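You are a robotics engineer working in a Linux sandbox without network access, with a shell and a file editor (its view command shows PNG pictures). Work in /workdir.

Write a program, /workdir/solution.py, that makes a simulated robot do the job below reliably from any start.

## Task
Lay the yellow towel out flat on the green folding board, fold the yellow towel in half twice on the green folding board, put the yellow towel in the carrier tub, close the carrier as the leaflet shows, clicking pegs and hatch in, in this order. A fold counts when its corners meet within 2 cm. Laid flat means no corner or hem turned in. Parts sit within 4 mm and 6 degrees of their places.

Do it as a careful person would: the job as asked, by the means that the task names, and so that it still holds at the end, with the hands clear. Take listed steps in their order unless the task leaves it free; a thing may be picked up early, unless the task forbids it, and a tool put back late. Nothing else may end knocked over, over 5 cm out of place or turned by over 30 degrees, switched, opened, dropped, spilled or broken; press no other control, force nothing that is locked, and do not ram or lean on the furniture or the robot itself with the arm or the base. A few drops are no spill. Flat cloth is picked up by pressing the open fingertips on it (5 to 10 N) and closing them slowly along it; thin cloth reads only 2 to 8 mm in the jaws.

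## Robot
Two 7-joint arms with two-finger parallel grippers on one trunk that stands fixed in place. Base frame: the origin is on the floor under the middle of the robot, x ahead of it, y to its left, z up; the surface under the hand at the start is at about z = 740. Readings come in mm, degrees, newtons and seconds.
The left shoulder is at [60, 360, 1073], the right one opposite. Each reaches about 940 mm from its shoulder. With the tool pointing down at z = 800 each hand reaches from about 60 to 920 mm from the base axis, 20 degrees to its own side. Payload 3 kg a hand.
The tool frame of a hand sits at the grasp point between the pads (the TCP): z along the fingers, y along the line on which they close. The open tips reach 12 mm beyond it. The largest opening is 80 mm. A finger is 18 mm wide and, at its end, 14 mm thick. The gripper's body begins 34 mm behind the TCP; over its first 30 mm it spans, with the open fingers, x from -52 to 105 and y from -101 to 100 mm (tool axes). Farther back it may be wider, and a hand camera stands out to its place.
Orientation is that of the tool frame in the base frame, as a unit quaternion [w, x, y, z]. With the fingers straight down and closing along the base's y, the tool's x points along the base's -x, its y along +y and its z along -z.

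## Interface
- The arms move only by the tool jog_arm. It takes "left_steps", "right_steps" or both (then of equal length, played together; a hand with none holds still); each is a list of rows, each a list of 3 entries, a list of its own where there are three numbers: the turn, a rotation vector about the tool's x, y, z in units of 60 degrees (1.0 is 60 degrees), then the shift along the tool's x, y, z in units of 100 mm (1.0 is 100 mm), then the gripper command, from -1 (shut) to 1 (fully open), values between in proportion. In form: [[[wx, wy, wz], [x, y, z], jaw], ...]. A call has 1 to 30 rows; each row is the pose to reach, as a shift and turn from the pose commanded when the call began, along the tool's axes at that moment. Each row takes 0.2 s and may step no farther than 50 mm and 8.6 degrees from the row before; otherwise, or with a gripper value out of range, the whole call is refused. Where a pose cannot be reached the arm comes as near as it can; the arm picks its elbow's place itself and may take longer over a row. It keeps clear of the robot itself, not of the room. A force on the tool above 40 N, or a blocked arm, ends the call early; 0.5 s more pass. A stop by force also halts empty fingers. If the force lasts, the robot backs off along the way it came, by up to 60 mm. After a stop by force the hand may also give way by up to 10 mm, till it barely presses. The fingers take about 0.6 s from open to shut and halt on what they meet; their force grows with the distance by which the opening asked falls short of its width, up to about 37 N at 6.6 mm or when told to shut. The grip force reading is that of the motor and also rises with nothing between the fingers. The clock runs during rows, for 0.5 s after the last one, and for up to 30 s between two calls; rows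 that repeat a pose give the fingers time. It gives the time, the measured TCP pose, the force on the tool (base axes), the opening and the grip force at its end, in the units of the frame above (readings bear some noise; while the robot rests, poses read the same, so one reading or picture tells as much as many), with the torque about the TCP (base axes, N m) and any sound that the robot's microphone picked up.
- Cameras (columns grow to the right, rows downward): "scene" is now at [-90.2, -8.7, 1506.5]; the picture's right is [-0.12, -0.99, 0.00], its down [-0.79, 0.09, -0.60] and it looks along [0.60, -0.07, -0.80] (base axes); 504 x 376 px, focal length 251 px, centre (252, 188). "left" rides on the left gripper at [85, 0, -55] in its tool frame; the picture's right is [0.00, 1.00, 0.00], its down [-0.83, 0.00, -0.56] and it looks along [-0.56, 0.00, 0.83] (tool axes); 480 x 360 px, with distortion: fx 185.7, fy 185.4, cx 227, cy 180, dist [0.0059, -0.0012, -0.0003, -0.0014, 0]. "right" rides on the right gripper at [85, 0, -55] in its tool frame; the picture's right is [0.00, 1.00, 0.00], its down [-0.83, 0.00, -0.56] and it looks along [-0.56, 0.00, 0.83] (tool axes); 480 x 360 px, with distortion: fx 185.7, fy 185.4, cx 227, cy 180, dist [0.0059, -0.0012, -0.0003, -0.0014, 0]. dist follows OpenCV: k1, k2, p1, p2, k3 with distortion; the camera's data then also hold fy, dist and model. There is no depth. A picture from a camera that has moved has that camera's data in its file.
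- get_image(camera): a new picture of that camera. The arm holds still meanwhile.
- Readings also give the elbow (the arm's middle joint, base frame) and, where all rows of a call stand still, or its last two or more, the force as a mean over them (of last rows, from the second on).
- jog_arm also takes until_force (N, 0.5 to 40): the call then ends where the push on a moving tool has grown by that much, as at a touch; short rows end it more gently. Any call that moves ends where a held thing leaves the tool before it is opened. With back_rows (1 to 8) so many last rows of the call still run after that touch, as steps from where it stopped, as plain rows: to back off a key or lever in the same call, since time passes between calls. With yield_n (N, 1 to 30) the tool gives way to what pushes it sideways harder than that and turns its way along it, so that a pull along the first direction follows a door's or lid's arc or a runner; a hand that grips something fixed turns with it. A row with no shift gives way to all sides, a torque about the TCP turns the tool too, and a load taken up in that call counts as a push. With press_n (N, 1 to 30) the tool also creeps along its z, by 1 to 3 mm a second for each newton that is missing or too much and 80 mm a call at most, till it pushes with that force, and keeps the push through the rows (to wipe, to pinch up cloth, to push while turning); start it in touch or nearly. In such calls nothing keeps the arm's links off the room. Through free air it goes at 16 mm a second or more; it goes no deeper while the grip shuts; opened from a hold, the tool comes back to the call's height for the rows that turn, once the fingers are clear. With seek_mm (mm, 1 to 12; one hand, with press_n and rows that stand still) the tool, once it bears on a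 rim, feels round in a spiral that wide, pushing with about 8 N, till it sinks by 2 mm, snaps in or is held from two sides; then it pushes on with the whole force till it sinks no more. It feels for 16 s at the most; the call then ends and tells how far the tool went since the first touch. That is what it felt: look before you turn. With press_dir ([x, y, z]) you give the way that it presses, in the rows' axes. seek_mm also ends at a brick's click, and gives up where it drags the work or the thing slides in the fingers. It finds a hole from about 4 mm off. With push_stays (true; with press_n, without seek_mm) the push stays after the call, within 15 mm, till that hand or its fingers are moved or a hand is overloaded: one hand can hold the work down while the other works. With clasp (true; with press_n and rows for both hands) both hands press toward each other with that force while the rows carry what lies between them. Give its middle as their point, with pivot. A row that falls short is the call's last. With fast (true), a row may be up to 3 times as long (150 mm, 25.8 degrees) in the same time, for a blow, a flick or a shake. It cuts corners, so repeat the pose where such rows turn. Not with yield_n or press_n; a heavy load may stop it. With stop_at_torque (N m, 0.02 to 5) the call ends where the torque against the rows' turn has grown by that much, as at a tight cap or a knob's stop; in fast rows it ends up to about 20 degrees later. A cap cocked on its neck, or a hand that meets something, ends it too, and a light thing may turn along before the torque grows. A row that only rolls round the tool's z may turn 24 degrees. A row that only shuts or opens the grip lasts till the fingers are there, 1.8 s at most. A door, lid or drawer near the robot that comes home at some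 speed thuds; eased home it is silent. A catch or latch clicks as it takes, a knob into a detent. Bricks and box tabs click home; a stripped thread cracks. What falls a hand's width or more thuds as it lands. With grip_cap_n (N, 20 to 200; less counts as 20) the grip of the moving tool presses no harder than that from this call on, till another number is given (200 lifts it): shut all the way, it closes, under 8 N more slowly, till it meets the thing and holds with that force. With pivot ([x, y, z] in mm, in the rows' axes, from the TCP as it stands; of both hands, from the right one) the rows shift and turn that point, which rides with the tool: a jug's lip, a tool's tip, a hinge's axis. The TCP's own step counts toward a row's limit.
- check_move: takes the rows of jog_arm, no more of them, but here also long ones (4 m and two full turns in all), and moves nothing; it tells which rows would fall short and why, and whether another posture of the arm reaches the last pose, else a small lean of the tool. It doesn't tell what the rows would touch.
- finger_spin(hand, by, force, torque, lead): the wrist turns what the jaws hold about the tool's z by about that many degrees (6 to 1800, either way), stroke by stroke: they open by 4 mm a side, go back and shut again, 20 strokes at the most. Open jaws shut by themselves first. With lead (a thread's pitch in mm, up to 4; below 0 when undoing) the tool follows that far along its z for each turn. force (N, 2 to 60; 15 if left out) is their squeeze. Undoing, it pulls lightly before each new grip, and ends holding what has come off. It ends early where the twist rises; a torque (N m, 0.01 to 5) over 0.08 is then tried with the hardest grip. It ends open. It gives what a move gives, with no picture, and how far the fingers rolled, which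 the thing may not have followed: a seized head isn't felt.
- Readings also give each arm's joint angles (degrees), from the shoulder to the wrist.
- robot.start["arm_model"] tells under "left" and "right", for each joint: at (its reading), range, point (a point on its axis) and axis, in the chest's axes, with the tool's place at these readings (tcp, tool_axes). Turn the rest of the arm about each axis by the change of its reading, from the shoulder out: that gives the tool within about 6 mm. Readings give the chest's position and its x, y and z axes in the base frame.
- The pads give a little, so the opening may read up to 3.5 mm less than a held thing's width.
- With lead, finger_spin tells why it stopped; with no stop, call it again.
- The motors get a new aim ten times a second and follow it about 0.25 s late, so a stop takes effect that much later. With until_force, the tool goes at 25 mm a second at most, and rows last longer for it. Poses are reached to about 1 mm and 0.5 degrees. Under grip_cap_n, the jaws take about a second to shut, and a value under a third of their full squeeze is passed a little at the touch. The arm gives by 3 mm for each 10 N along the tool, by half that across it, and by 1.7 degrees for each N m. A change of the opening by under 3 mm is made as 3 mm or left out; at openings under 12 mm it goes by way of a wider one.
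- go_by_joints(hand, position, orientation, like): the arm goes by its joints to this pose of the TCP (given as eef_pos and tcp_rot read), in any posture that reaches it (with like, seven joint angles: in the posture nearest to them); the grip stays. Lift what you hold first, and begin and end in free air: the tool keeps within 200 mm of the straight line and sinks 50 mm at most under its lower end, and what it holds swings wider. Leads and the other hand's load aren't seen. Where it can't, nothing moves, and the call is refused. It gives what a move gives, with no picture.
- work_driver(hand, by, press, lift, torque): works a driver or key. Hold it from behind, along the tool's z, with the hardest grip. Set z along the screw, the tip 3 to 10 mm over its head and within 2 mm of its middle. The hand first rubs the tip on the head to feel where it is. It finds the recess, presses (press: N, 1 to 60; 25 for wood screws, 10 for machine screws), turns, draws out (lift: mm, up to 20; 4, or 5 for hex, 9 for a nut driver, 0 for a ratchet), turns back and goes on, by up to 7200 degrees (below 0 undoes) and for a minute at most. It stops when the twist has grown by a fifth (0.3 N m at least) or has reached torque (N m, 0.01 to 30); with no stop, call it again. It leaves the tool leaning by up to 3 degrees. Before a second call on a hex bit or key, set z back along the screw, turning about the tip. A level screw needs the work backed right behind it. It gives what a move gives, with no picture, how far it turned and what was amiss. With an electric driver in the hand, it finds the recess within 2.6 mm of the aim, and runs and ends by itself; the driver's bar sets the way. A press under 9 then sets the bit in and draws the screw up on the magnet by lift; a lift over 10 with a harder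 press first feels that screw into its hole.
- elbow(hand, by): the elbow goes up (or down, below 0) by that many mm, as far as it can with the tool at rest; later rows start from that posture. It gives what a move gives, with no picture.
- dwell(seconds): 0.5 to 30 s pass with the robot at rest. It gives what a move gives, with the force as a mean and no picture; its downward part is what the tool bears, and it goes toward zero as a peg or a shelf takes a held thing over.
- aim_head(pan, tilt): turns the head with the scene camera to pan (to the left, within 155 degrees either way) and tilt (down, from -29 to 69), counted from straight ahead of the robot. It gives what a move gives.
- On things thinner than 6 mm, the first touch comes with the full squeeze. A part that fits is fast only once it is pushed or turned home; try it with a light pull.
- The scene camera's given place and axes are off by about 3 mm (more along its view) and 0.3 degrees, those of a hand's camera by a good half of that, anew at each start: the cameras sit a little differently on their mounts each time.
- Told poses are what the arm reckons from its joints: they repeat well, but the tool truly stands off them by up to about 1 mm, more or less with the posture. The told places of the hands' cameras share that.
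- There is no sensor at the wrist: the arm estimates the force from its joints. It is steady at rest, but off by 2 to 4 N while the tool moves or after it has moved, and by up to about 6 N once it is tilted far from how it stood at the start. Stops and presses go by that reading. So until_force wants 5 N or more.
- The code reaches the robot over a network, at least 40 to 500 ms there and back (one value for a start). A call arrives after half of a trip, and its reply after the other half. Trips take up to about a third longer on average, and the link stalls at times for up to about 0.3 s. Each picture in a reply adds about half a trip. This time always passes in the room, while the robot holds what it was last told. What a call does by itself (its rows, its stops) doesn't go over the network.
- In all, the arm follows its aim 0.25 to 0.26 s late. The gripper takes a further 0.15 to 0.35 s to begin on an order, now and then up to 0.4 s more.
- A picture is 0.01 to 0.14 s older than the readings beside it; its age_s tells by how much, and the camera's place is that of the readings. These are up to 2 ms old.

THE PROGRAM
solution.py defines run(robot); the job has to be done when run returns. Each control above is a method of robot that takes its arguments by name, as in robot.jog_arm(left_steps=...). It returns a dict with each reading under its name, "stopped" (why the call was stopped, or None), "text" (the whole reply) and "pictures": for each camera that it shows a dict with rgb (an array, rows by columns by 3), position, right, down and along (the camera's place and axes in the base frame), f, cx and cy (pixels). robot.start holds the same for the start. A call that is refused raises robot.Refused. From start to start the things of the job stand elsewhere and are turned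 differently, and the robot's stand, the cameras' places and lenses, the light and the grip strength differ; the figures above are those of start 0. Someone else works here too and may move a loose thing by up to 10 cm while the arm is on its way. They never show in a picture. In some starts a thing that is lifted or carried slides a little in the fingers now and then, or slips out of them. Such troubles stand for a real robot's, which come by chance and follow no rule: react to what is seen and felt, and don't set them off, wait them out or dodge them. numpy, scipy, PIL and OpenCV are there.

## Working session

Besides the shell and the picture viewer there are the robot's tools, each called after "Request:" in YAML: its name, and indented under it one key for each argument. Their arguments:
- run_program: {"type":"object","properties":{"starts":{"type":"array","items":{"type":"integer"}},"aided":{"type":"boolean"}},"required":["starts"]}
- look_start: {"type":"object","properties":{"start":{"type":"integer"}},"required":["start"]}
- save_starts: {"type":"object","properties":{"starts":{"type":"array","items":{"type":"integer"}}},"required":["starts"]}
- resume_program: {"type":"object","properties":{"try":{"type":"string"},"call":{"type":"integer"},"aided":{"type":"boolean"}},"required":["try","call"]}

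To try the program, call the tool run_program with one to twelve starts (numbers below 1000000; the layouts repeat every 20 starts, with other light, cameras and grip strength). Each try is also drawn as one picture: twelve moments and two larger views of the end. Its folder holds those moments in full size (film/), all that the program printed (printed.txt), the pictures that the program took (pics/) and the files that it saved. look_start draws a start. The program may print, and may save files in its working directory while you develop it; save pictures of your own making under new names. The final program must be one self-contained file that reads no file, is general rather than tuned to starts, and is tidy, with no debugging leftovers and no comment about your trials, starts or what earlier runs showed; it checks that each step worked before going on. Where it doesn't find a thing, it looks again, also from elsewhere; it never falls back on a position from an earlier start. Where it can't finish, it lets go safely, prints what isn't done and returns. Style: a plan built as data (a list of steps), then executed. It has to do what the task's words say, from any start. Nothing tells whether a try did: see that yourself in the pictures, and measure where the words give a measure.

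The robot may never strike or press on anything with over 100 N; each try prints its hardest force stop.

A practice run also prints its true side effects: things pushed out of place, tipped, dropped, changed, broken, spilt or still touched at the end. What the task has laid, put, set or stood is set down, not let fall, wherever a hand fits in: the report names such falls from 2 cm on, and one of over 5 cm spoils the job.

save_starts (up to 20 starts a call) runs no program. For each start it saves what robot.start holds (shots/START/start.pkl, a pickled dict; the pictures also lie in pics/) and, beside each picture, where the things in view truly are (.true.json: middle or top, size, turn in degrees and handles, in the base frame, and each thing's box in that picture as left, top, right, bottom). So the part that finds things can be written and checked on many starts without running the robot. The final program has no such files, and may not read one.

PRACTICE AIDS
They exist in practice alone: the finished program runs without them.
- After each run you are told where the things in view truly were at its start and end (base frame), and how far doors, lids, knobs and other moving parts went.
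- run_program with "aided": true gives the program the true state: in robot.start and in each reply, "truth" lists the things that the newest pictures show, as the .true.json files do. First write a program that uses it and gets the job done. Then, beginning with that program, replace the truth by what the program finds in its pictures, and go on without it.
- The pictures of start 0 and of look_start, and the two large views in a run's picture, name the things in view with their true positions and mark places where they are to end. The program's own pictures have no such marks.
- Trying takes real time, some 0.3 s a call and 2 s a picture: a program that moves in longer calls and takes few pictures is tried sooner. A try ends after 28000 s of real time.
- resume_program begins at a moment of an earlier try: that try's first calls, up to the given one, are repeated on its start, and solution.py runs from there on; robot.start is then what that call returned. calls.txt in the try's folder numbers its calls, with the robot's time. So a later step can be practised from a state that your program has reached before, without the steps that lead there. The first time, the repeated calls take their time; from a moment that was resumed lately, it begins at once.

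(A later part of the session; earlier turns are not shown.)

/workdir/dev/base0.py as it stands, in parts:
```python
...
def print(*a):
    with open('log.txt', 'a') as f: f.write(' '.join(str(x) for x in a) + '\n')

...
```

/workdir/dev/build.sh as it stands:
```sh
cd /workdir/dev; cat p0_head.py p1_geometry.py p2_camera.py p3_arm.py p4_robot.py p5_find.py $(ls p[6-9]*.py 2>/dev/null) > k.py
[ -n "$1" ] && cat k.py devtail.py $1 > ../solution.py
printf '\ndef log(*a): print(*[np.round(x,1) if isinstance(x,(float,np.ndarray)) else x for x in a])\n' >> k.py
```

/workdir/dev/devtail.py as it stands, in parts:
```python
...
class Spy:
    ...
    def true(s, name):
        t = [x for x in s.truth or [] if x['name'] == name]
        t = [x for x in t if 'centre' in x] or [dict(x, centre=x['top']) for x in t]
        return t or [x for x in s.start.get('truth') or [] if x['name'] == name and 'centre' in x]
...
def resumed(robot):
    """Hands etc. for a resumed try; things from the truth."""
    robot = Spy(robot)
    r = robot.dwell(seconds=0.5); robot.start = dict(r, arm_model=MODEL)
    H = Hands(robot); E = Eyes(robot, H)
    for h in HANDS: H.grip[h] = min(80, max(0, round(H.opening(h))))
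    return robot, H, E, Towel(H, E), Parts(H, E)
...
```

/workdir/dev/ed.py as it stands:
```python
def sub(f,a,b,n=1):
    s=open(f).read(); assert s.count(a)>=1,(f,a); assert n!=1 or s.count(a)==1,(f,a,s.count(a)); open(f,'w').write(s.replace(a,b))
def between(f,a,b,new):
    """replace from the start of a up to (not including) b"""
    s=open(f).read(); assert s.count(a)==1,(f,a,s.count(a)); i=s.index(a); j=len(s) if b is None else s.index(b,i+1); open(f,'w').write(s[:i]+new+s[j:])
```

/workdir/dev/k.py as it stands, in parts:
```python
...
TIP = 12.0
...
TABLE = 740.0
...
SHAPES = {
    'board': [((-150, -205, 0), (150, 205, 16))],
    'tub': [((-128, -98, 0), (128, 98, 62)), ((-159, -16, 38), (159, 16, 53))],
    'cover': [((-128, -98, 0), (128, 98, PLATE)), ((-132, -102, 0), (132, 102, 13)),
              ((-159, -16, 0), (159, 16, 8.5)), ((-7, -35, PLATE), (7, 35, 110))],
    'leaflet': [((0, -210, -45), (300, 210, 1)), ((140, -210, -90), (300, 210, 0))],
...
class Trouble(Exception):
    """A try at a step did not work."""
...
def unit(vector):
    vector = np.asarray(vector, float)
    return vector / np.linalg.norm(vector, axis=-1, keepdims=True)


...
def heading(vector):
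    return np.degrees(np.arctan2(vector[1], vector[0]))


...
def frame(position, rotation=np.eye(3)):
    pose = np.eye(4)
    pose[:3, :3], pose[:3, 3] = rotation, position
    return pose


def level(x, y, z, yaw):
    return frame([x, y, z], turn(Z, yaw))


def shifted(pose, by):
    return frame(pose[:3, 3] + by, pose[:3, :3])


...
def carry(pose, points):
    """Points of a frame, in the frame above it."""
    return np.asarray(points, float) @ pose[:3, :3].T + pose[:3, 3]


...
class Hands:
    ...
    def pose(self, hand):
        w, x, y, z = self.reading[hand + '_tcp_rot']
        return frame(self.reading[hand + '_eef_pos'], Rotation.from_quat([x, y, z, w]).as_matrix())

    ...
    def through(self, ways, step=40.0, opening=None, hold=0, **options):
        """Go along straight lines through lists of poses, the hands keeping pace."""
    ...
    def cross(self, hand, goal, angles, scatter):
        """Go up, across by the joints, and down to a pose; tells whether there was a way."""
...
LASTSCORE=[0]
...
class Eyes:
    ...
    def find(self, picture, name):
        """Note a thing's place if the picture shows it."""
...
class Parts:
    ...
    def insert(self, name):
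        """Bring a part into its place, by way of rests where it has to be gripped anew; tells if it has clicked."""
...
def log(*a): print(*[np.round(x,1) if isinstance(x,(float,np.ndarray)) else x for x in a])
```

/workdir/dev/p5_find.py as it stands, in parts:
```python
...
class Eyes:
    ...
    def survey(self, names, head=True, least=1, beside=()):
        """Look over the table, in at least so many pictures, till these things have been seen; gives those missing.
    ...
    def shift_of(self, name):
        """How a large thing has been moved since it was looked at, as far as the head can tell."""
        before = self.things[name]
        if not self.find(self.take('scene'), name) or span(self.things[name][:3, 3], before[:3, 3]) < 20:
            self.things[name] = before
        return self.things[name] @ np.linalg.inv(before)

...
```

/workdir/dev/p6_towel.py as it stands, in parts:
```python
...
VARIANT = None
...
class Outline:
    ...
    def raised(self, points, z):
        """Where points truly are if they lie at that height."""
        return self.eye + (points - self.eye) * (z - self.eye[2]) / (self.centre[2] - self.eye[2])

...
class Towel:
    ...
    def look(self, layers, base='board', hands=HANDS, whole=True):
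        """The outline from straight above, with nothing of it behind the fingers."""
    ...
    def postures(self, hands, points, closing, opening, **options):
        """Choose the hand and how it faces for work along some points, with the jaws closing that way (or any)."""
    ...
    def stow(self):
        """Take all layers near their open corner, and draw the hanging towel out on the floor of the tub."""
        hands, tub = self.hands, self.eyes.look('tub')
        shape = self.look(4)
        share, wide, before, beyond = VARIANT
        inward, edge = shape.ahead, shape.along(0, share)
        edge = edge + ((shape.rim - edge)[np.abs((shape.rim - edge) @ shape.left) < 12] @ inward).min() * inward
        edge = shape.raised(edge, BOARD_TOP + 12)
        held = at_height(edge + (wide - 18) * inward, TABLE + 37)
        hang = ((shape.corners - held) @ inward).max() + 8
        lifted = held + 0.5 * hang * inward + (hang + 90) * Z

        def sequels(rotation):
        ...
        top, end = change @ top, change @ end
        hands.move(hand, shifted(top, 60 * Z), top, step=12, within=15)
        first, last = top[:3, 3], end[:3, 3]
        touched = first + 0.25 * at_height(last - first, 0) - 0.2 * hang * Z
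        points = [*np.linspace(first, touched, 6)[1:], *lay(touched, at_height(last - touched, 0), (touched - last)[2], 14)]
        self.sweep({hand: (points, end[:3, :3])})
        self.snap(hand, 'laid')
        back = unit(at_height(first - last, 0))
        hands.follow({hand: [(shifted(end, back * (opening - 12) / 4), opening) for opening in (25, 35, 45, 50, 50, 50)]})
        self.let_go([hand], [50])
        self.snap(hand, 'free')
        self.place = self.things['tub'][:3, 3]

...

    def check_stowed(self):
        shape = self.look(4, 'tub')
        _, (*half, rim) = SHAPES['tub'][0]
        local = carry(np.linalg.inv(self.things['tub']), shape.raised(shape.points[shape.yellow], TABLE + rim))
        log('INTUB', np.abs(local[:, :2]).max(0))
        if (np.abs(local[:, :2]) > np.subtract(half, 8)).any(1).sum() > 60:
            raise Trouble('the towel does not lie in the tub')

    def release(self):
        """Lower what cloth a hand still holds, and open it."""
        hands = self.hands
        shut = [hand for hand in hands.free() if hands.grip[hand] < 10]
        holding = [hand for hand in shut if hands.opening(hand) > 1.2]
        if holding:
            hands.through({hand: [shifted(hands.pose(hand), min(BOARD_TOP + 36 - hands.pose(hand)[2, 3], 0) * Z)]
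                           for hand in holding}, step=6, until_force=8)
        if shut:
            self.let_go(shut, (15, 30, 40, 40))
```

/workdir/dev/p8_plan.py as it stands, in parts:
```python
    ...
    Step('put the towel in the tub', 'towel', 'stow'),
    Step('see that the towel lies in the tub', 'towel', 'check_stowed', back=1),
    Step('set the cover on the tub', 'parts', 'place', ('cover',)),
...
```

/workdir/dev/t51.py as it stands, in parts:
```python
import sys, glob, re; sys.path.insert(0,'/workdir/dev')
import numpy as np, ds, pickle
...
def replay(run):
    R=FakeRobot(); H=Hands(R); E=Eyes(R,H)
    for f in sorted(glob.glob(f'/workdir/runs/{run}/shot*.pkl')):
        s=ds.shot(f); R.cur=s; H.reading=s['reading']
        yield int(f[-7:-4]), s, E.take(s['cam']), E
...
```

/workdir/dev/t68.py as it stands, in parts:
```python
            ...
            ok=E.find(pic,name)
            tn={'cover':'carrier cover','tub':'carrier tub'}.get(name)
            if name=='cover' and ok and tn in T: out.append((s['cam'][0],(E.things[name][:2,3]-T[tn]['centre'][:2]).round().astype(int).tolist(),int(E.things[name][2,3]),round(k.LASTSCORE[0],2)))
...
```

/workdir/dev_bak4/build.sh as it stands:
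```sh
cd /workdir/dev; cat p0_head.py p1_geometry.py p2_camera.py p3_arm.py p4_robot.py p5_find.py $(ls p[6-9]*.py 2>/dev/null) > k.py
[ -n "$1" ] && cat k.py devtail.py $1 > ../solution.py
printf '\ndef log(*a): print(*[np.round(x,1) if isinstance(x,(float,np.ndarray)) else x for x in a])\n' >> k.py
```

```bash
cd /workdir/dev; cat t32.py; for r in 034 036 037 038 039 040 041 042; do python3 t32.py $r 2>&1 | cut -c1-170; done | head -70; cat > t69.py <<'E'
import sys; sys.path.insert(0,'/workdir/dev')
from t51 import *
for run in sorted(glob.glob('/workdir/runs/04[12]*_start*'))+['x/039_start43']:
    run=run.split('/')[-1]; out=[]
    for i,(n,s,pic,E) in enumerate(replay(run)):
        if s['cam']=='scene':
            T=[t for t in s['truth'] if t['name']=='carrier tub']; T=[t.get('centre',t.get('top')) for t in T]
            if i==0: E.find(pic,'leaflet'); first=T[0]
            else: E.things['tub']=level(first[0],first[1],TABLE,0)
            ok=E.find(pic,'tub'); out.append((n,ok,(E.things['tub'][:2,3]-first[:2]).round().astype(int).tolist(),round(heading(E.things['tub'][:,0])),round(k.LASTSCORE[0],2)))
    print(run,*out)
E
python3 t69.py
```

```text
import glob,pickle,numpy as np,sys
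for d in sorted(glob.glob('/workdir/runs/'+(sys.argv[1] if len(sys.argv)>1 else '')+'*')):
    seen={}; out=[]
    for f in sorted(glob.glob(d+'/shot*.pkl')):
        t=pickle.load(open(f,'rb')).get('truth') or []
        now={}
        for x in t:
            if 'centre' in x and x['name']!='yellow towel': now.setdefault(x['name'],[]).append(np.array(x['centre']))
        for n,cs in now.items():
            for c in cs:
                if n in seen and min(np.linalg.norm(c-o) for o in seen[n])>12 and (n!='cover peg' or len(seen[n])>1):
                    o=min(seen[n],key=lambda o:np.linalg.norm(c-o))
                    if abs(c[2]-o[2])<3 and np.linalg.norm(c-o)<130: out.append(f"{n.split()[-1]}@{f[-7:-4]}:{(c-o).astype(int).tolist()}")
                if n not in seen or min(np.linalg.norm(c-o) for o in seen[n])>12: seen.setdefault(n,[]).append(c)
    if seen: print(d[14:],*out,end=' | ')
034_start40 cover@100:[-79, -25, 0] | 034_start41 | 034_start42 cover@109:[-30, -45, 0] peg@194:[59, -55, 0] | 034_start43 | 034_start45 cover@228:[-49, 0, -1] | 034_star
036_start40 | 036_start41 | 036_start42 cover@114:[-48, -20, 0] | 036_start43 | 036_start44 | 036_start45 cover@073:[-84, -5, 0] | 036_start52 | 036_start53 | 036_start54
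037_start40 | 037_start42 cover@148:[-30, -44, 0] | 037_start45 | 037_start47 | 037_start48 cover@120:[-2, -47, 0] cover@280:[63, 18, 0] block@280:[14, -3, 0] tub@280:[62
038_start40 cover@139:[-72, 16, 0] | 038_start42 cover@146:[-32, -44, 0] | 038_start45 | 038_start47 | 038_start48 cover@140:[-2, -46, 0] | 038_start49 | 038_start52 | 03
039_start40 | 039_start41 | 039_start42 cover@154:[-30, -45, 0] | 039_start43 | 039_start44 | 039_start45 | 039_start46 | 039_start47 | 039_start48 cover@140:[-2, -47, 0]
040_start60 peg@286:[-67, -2, 0] | 040_start62 peg@147:[-76, 0, 0] | 040_start67 peg@304:[-71, 5, 0] | 040_start68 cover@134:[-29, -48, 0] cover@203:[50, -34, 0] | 040_st
041_start60 | 041_start61 | 041_start62 cover@166:[-31, -70, 0] | 041_start63 | 041_start64 | 041_start65 | 041_start66 | 041_start67 | 041_start68 cover@122:[-11, -95, 0
042_start72 | 042_start73 | 042_start74 | 042_start75 | 042_start76 cover@136:[-2, -70, 0] | 042_start77 cover@147:[-32, -44, 0] | 042_start78 cover@132:[31, -45, 0] | 04
041_start60 (3, True, [-1, -6], 0, 0.65) (153, True, [4, -6], 0, 0.69)
041_start61 (4, True, [0, -1], 0, 0.9) (145, True, [3, 1], 1, 0.93)
041_start62 (4, True, [8, 4], 1, 0.99) (198, True, [8, 6], 0, 0.96)
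041_start63 (5, True, [16, 8], 1, 0.69) (153, True, [17, 16], 0, 0.65)
041_start64 (4, True, [-8, -3], 0, 0.73) (148, True, [-3, -3], 0, 0.82)
041_start65 (4, True, [-8, -7], 0, 0.63) (156, True, [-1, -5], 0, 0.9)
041_start66 (4, True, [-4, 4], 0, 0.76) (155, True, [1, 8], 2, 0.85)
041_start67 (4, True, [0, -4], 0, 0.77) (198, True, [6, -4], 0, 0.78)
041_start68 (4, True, [12, 3], 0, 0.86) (182, True, [13, 3], 0, 0.85)
041_start69 (5, True, [1, 7], 0, 0.93) (147, True, [3, 20], -1, 0.65)
041_start70 (4, True, [-5, -7], 0, 0.52) (140, True, [0, -7], 0, 0.61)
041_start71 (5, True, [0, -6], 1, 0.64) (188, True, [5, -6], 0, 0.62)
042_start72 (4, True, [-8, 8], 1, 1.0) (165, True, [-4, 8], 1, 0.88)
042_start73 (3, True, [-2, -3], 0, 0.52) (163, False, [0, 0], 0, 0.48)
042_start74 (4, True, [9, 9], 1, 0.97) (174, True, [10, 10], 2, 0.86)
042_start75 (4, True, [10, 3], 0, 0.82) (148, True, [13, 7], 0, 0.82)
042_start76 (4, True, [-4, 0], 0, 0.52) (169, True, [0, 6], 3, 0.62)
042_start77 (5, True, [6, 5], 0, 0.81) (182, True, [8, 4], 1, 0.85)
042_start78 (4, True, [-3, -1], 0, 0.6) (166, True, [3, -2], 0, 0.62)
042_start79 (4, True, [4, -5], 0, 0.66) (165, True, [7, -5], 0, 0.69)
042_start80 (5, True, [0, -3], 0, 0.53) (148, True, [0, -4], 1, 0.53)
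042_start81 (4, True, [1, -1], 0, 0.9) (145, True, [3, -2], 0, 0.78)
042_start83 (4, True, [-9, -6], 0, 0.52) (155, True, [-2, -6], 0, 0.66)
042_start86 (4, True, [-1, -2], 0, 0.71) (157, True, [3, -3], 1, 0.71)
039_start43 (4, True, [15, 3], 0, 0.76) (160, True, [16, 12], 0, 0.61)
```

```bash
cd /workdir/dev; python3 - <<'E'
from ed import *
between('p6_towel.py', "    def check_stowed(self):", "    def release(self):", '''    def tuck_in(self):
        """See that nothing of the towel lies on the rim of the tub, and push in what does."""
        *half, rim = SHAPES['tub'][0][1]
        inside = np.array([half[0] - 8, half[1] - 8, rim])
        for _ in range(4):
            shape = self.look(4, 'tub')
            tub = self.things['tub']
            local = carry(np.linalg.inv(tub), shape.raised(shape.points[shape.yellow], TABLE + rim))
            over = (local - np.clip(local, -inside, inside)) * [1, 1, 0]
            depths = np.linalg.norm(over, axis=1)
            log('INTUB', np.abs(local[:, :2]).max(0))
            if (depths > 0).sum() < 60:
                return
            if (depths > 0).mean() > 0.5:
                break
            out, middle = tub[:3, :3] @ unit(over.mean(0)), carry(tub, local[depths > 0].mean(0)) + (TIP + 5) * Z
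            start, end = middle + (depths.max() + 16) * out, middle - (depths.max() / 2 + 36) * out
            hand, rotation = self.postures(HANDS, [start, end], np.cross(Z, out), 16)
            self.hands.through({hand: [frame(start, rotation), frame(end, rotation)]}, step=8, until_force=8)
            self.hands.through({hand: [shifted(self.hands.pose(hand), 45 * Z)]}, step=15)
        raise Trouble('the towel does not lie in the tub')

''')
sub('p8_plan.py', "'check_stowed'", "'tuck_in'")
sub('p5_find.py', "before[:3, 3]) < 20:\n            self.things[name] = before", "before[:3, 3]) < 32:\n            self.things[name] = before")
sub('p6_towel.py', "share, wide, before, beyond = VARIANT", "share, wide, before, beyond, retreat = VARIANT")
sub('p6_towel.py', "back * (opening - 12) / 4", "back * (opening - 12) * retreat")
E
grep -n "== see" /workdir/runs/041_start68/log.txt /workdir/runs/041_start71/log.txt | head; cat > d10.py <<'E'
def run(robot):
    robot, H, E, T, P = resumed(robot)
    for n, tn in (('tub', 'carrier tub'),):
        t = robot.true(tn)[0]; H.things[n] = level(t['centre'][0], t['centre'][1], TABLE, 0)
    E.survey(['board', 'tub'])
    try:
        T.tuck_in(); print('ok')
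    except Trouble as e: print(e)
E
sh build.sh d10.py
```

```text
/workdir/runs/041_start68/log.txt:263:== see that the towel lies in the tub 196
/workdir/runs/041_start71/log.txt:267:== see that the towel lies in the tub 202
```

Request:
resume_program:
  try: "041_start68"
  call: 196
  aided: true

```text
start 68: the program ran to its end; ended at 531 s after 35 calls; force stops 0; side effects: none; picture: runs/043_start68/film.png
truly, at the start (base frame, mm): yellow towel middle [435.0, 110.0, 764.0], its own corners [[575.0, -19.0, 759.0], [550.0, 285.0, 759.0], [394.0, 141.0, 764.0], [317.0, -28.0, 759.0]], 77% lying open; green folding board top [438.0, 98.0, 756.0], turned 90.0 degrees; carrier tub top [448.0, 428.0, 744.0], turned -90.0 degrees; carrier cover middle [437.0, -243.0, 795.0], turned -91.0 degrees; drinking bottle middle [635.0, -87.0, 790.0], turned -90.0 degrees; cover peg middle [703.0, 370.0, 750.0], turned -170.0 degrees; cover peg middle [649.0, 187.0, 750.0], turned -170.0 degrees; feeding hatch middle [635.0, -158.0, 776.0], turned 90.0 degrees; peg block middle [635.0, 313.0, 751.0], turned -90.0 degrees; carrier tub middle [448.0, 428.0, 771.0], turned -90.0 degrees; green folding board middle [438.0, 98.0, 748.0], turned -90.0 degrees; bottle block middle [635.0, -125.0, 757.0], turned -90.0 degrees; leaflet middle [802.0, 29.0, 873.0], turned -95.0 degrees
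truly, at the end (base frame, mm): yellow towel middle [463.0, 404.0, 765.0], its own corners [[513.0, 484.0, 766.0], [528.0, 463.0, 747.0], [521.0, 493.0, 748.0], [527.0, 484.0, 759.0]], 22% lying open; green folding board top [438.0, 98.0, 756.0], turned 90.0 degrees; carrier tub top [448.0, 428.0, 744.0], turned -90.0 degrees; carrier cover middle [426.0, -338.0, 795.0], turned -90.0 degrees; drinking bottle middle [635.0, -87.0, 790.0], turned -90.0 degrees; cover peg middle [703.0, 370.0, 750.0], turned -170.0 degrees; cover peg middle [649.0, 187.0, 750.0], turned -170.0 degrees; feeding hatch middle [635.0, -158.0, 776.0], turned 90.0 degrees; carrier tub middle [448.0, 428.0, 771.0], turned -90.0 degrees; peg block middle [635.0, 313.0, 751.0], turned -90.0 degrees; green folding board middle [438.0, 98.0, 748.0], turned -90.0 degrees
ok
```

Request:
resume_program:
  try: "041_start71"
  call: 202
  aided: true

```text
start 71: the program ran to its end; ended at 534 s after 47 calls; force stops 0; side effects: none; picture: runs/044_start71/film.png
truly, at the start (base frame, mm): yellow towel middle [488.0, -14.0, 764.0], its own corners [[620.0, -151.0, 759.0], [613.0, 154.0, 759.0], [448.0, 19.0, 764.0], [362.0, -145.0, 759.0]], 78% lying open; green folding board top [488.0, -2.0, 756.0], turned 90.0 degrees; carrier tub top [498.0, 328.0, 744.0], turned -90.0 degrees; carrier cover middle [498.0, -337.0, 795.0], turned -90.0 degrees; drinking bottle middle [781.0, -301.0, 757.0], turned 166.0 degrees; cover peg middle [702.0, 113.0, 750.0], turned 134.0 degrees; cover peg middle [690.0, 29.0, 750.0], turned -80.0 degrees; feeding hatch middle [685.0, -250.0, 776.0], turned 90.0 degrees; bottle block middle [685.0, -217.0, 757.0], turned -90.0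 degrees; peg block middle [685.0, 213.0, 751.0], turned -90.0 degrees; carrier tub middle [498.0, 328.0, 771.0], turned -90.0 degrees; green folding board middle [488.0, -2.0, 748.0], turned -90.0 degrees; leaflet middle [847.0, 24.0, 873.0], turned -90.0 degrees
truly, at the end (base frame, mm): yellow towel middle [528.0, 294.0, 766.0], its own corners [[570.0, 382.0, 763.0], [566.0, 377.0, 747.0], [576.0, 388.0, 751.0], [580.0, 374.0, 759.0]], 21% lying open; green folding board top [488.0, -2.0, 756.0], turned 90.0 degrees; carrier tub top [498.0, 328.0, 744.0], turned -90.0 degrees; carrier cover middle [525.0, -408.0, 795.0], turned -90.0 degrees; drinking bottle middle [781.0, -301.0, 757.0], turned 166.0 degrees; cover peg middle [702.0, 113.0, 750.0], turned 134.0 degrees; cover peg middle [690.0, 29.0, 750.0], turned -80.0 degrees; feeding hatch middle [685.0, -250.0, 776.0], turned 90.0 degrees; carrier tub middle [498.0, 328.0, 771.0], turned -90.0 degrees; peg block middle [685.0, 213.0, 751.0], turned -90.0 degrees; green folding board middle [488.0, -2.0, 748.0], turned -90.0 degrees; leaflet middle [847.0, 24.0, 873.0], turned -90.0 degrees
the towel does not lie in the tub
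```

```bash
cd /workdir/dev; ls; wc -l p*.py; cat build.sh; echo ---; cat d6.py; echo ---; cat d9.py; echo ---; cat d10.py; echo ---; cat devtail.py
```

```text
base0.py
build.sh
d1.py
d10.py
d2.py
d3.py
d4.py
d5.py
d6.py
d7.py
d8.py
d9.py
devtail.py
ds.py
e1.py
e2.py
e3.py
e4.py
e5.py
e6.py
e7.py
e8.py
e9.py
ed.py
k.py
last.sh
lg.sh
m1.py
m2.py
m3.py
mont.py
old_p6.txt
old_p6_crease.txt
old_p6_straddle.txt
old_stow.txt
p0_head.py
p1_geometry.py
p2_camera.py
p3_arm.py
p4_robot.py
p5_find.py
p6_towel.py
p7_parts.py
p8_plan.py
sec.sh
st.sh
st2.sh
sv.py
t1.py
t10.py
t11.py
t12.py
t13.py
t14.py
t15.py
t16.py
t17.py
t18.py
t19.py
t2.py
t20.py
t21.py
t22.py
t23.py
t24.py
t25.py
t26.py
t27.py
t28.py
t29.py
t3.py
t30.py
t31.py
t32.py
t33.py
t34.py
t35.py
t36.py
t37.py
t38.py
t39.py
t4.py
t40.py
t41.py
t42.py
t43.py
t44.py
t45.py
t46.py
t47.py
t48.py
t5.py
t50.py
t51.py
t52.py
t53.py
t54.py
t55.py
t56.py
t57.py
t58.py
t59.py
t6.py
t60.py
t61.py
t62.py
t63.py
t64.py
t65.py
t66.py
t67.py
t68.py
t69.py
t7.py
t8.py
t9.py
tl.sh
v1.py
vt.py
    76 p0_head.py
    85 p1_geometry.py
   219 p2_camera.py
   128 p3_arm.py
   246 p4_robot.py
   278 p5_find.py
   476 p6_towel.py
   368 p7_parts.py
    85 p8_plan.py
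  1961 total
cd /workdir/dev; cat p0_head.py p1_geometry.py p2_camera.py p3_arm.py p4_robot.py p5_find.py $(ls p[6-9]*.py 2>/dev/null) > k.py
[ -n "$1" ] && cat k.py devtail.py $1 > ../solution.py
printf '\ndef log(*a): print(*[np.round(x,1) if isinstance(x,(float,np.ndarray)) else x for x in a])\n' >> k.py
---
def run(robot):
    import os; global VARIANT
    n = int(os.getcwd().split('start')[-1].split('/')[0])
    VARIANT = ((0, 0.2, 62, 0), (0, 0.32, 62, 0), (0, 0.2, 62, 40), (0, 0.32, 62, 40))[n % 4]; log('VARIANT', VARIANT)
    robot = Spy(robot); job = Job(robot)
    left = job.execute(PLAN)
    if left and len(left) > 6:
        log('NOT DONE', left[0].words); left = job.execute(PLAN[-6:])
    log('END', robot.n, robot.last['time'], [s.words for s in left])
    print(len(left), 'steps left')
---
def run(robot):
    import os; global VARIANT
    n = int(os.getcwd().split('start')[-1].split('/')[0])
    VARIANT = ((0.3, 62, 55, 40), (0.3, 62, 55, 25), (0.36, 62, 55, 40), (0.25, 62, 75, 40))[n % 4]; log("VARIANT", VARIANT)
    robot = Spy(robot); job = Job(robot)
    left = job.execute(PLAN[:9])
    log('END', robot.n, robot.last['time'], [s.words for s in left])
    print(len(left), 'steps left')
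---
def run(robot):
    robot, H, E, T, P = resumed(robot)
    for n, tn in (('tub', 'carrier tub'),):
        t = robot.true(tn)[0]; H.things[n] = level(t['centre'][0], t['centre'][1], TABLE, 0)
    E.survey(['board', 'tub'])
    try:
        T.tuck_in(); print('ok')
    except Trouble as e: print(e)
---


# ================================================================ development only
import pickle, time, traceback, builtins
def log(*a):
    with open('log.txt', 'a') as f:
        f.write(' '.join(np.array2string(x, precision=1, suppress_small=True, max_line_width=300, separator=',').replace(' ', '').replace('\n', '') if isinstance(x, np.ndarray) else f'{x:.1f}' if isinstance(x, float) else str(x) for x in a) + '\n')
class Spy:
    def __init__(s, robot):
        s.r, s.start, s.Refused, s.n, s.last, s.truth = robot, robot.start, robot.Refused, 0, robot.start, robot.start.get('truth')
    def __getattr__(s, name):
        def call(**kw):
            s.n += 1
            try:
                r = getattr(s.r, name)(**kw)
            except s.Refused as e:
                log(f'#{s.n}', name, 'REFUSED', str(e)[:200], np.round(kw.get('like', 0)).astype(int)); raise
            if name == 'get_image':
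                if 'truth' in r: s.truth = r['truth']
                p = dict(r['pictures'][kw['camera']]); p['rgb'] = cv2.imencode('.png', p['rgb'])[1]
                pickle.dump(dict(cam=kw['camera'], pic=p, truth=r.get('truth'), reading={k: v for k, v in s.last.items() if k not in ('pictures', 'truth', 'text')}), open(f'shot{s.n:03d}.pkl', 'wb'))
                log(f'#{s.n} picture', kw['camera'])
            elif 'time' in r:
                s.last = r
                hs = [kw['hand']] if 'hand' in kw else [h for h in HANDS if h + '_steps' in kw]
                extra = {k: v for k, v in kw.items() if k not in ('left_steps', 'right_steps', 'hand', 'position', 'orientation', 'like')}
                for h in hs:
                    log(f'#{s.n} t{r["time"]:.0f}', name[:3], h[0], np.array(r[h + '_eef_pos']), 'F', np.array(r[h + '_contact_force']).round().astype(int), 'op', r[h + '_opening'], 'g', round(r[h + '_gripper_force']), 'J', np.round(r[h + '_joint angles']).astype(int), ('like %s' % np.round(kw['like']).astype(int).tolist()) if 'like' in kw and np.abs(np.array(kw['like']) - r[h + '_joint angles']).max() > 8 else '', extra or '')
                for l in r['text'].split('\n'):
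                    if not l.startswith(('left_', 'right_', 'chest', 'head', 'time', 'left joints', 'right joints', 'truth', 'stops so far')): log('    |', l[:260])
            return r
        return call
    def true(s, name):
        t = [x for x in s.truth or [] if x['name'] == name]
        t = [x for x in t if 'centre' in x] or [dict(x, centre=x['top']) for x in t]
        return t or [x for x in s.start.get('truth') or [] if x['name'] == name and 'centre' in x]
    def towel(s):
        t = [x for x in s.truth or [] if x['name'] == 'yellow towel' and 'own_corners' in x]
        if t:
            C = np.array(t[0]['own_corners']); d = lambda i, j: round(float(np.linalg.norm((C[i] - C[j])[:2])), 1)
            g = max(d(i, j) for i in range(4) for j in range(4)); I = lambda v: v.round().astype(int)
            if g < 80: log('   TRUE4 BL', I(C[1]), 'TL', I(C[2] - C[1]), 'TR', I(C[3] - C[1]), 'BR', I(C[0] - C[1]), 'GAP', g)
            elif d(1, 2) < 80: log('   TRUE2 B', I(C[[1, 0], :2]), 'T-B', I((C[[2, 3]] - C[[1, 0]])[:, :2]))
            else: log('   TRUE1', I(C[[2, 3, 0, 1], :2]), 'z', C[2, 2], t[0]['top_z'], t[0]['lies_open'] * 100)
MODEL = {'left': {'at': [4.62, 5.75, 3.71, 122.81, -0.43, 51.37, 8.68], 'range': [[-164.0, 164.0], [-99.0, 99.0], [-164.0, 164.0], [6.0, 174.0], [-164.0, 164.0], [-33.0, 179.0], [-209.0, 119.0]], 'point': [[60.0, 360.0, 0.0], [60.0, 360.0, 0.0], [91.6, 357.4, 314.4], [172.8, 345.5, 306.2], [520.6, 293.5, 131.4], [520.6, 293.5, 131.4], [607.8, 280.3, 24.5]], 'axis': [[0.0, 0.0, -1.0], [0.0806, 0.9967, 0.0], [-0.0999, 0.0081, -0.995], [0.1447, 0.9895, -0.0065], [-0.7732, 0.1172, 0.6232], [0.1494, 0.9888, -0.0006], [-0.0013, 0.0008, 1.0]], 'slides': [False, False, False, False, False, False, False], 'tcp': [607.9, 280.2, -75.5], 'tool_axes':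 [[-1.0, -0.0015, -0.0013], [-0.0015, 1.0, -0.0008], [0.0013, -0.0008, -1.0]]}, 'right': {'at': [15.6, 4.52, 5.15, 116.25, -0.47, 59.26, 20.98], 'range': [[-164.0, 164.0], [-99.0, 99.0], [-164.0, 164.0], [6.0, 174.0], [-164.0, 164.0], [-33.0, 179.0], [-209.0, 119.0]], 'point': [[60.0, -360.0, 0.0], [60.0, -360.0, 0.0], [84.0, -353.3, 315.0], [160.9, -324.1, 308.6], [508.6, -191.5, 183.1], [508.6, -191.5, 183.1], [590.8, -160.0, 76.1]], 'axis': [[0.0, 0.0, 1.0], [-0.2689, 0.9632, 0.0], [0.0758, 0.0212, 0.9969], [-0.3541, 0.9352, 0.0071], [0.8025, 0.3077, -0.5113], [-0.358, 0.9337, 0.0], [-0.0001, -0.0001, -1.0]], 'slides': [False, False, False, False, False, False, False], 'tcp': [590.8, -160.0, -23.9], 'tool_axes': [[-1.0, 0.0, 0.0001], [0.0, 1.0, -0.0001], [-0.0001, -0.0001, -1.0]]}}
def resumed(robot):
    """Hands etc. for a resumed try; things from the truth."""
    robot = Spy(robot)
    r = robot.dwell(seconds=0.5); robot.start = dict(r, arm_model=MODEL)
    H = Hands(robot); E = Eyes(robot, H)
    for h in HANDS: H.grip[h] = min(80, max(0, round(H.opening(h))))
    return robot, H, E, Towel(H, E), Parts(H, E)
NAMES = {'cover': 'carrier cover', 'tub': 'carrier tub', 'peg': 'cover peg', 'hatch': 'feeding hatch', 'bottle': 'drinking bottle'}
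def report(robot, H, *names):
    for n in names:
        log('   TRUE', n, *[np.round(t['centre']).astype(int) for t in robot.true(NAMES[kind_of(n)])])
```

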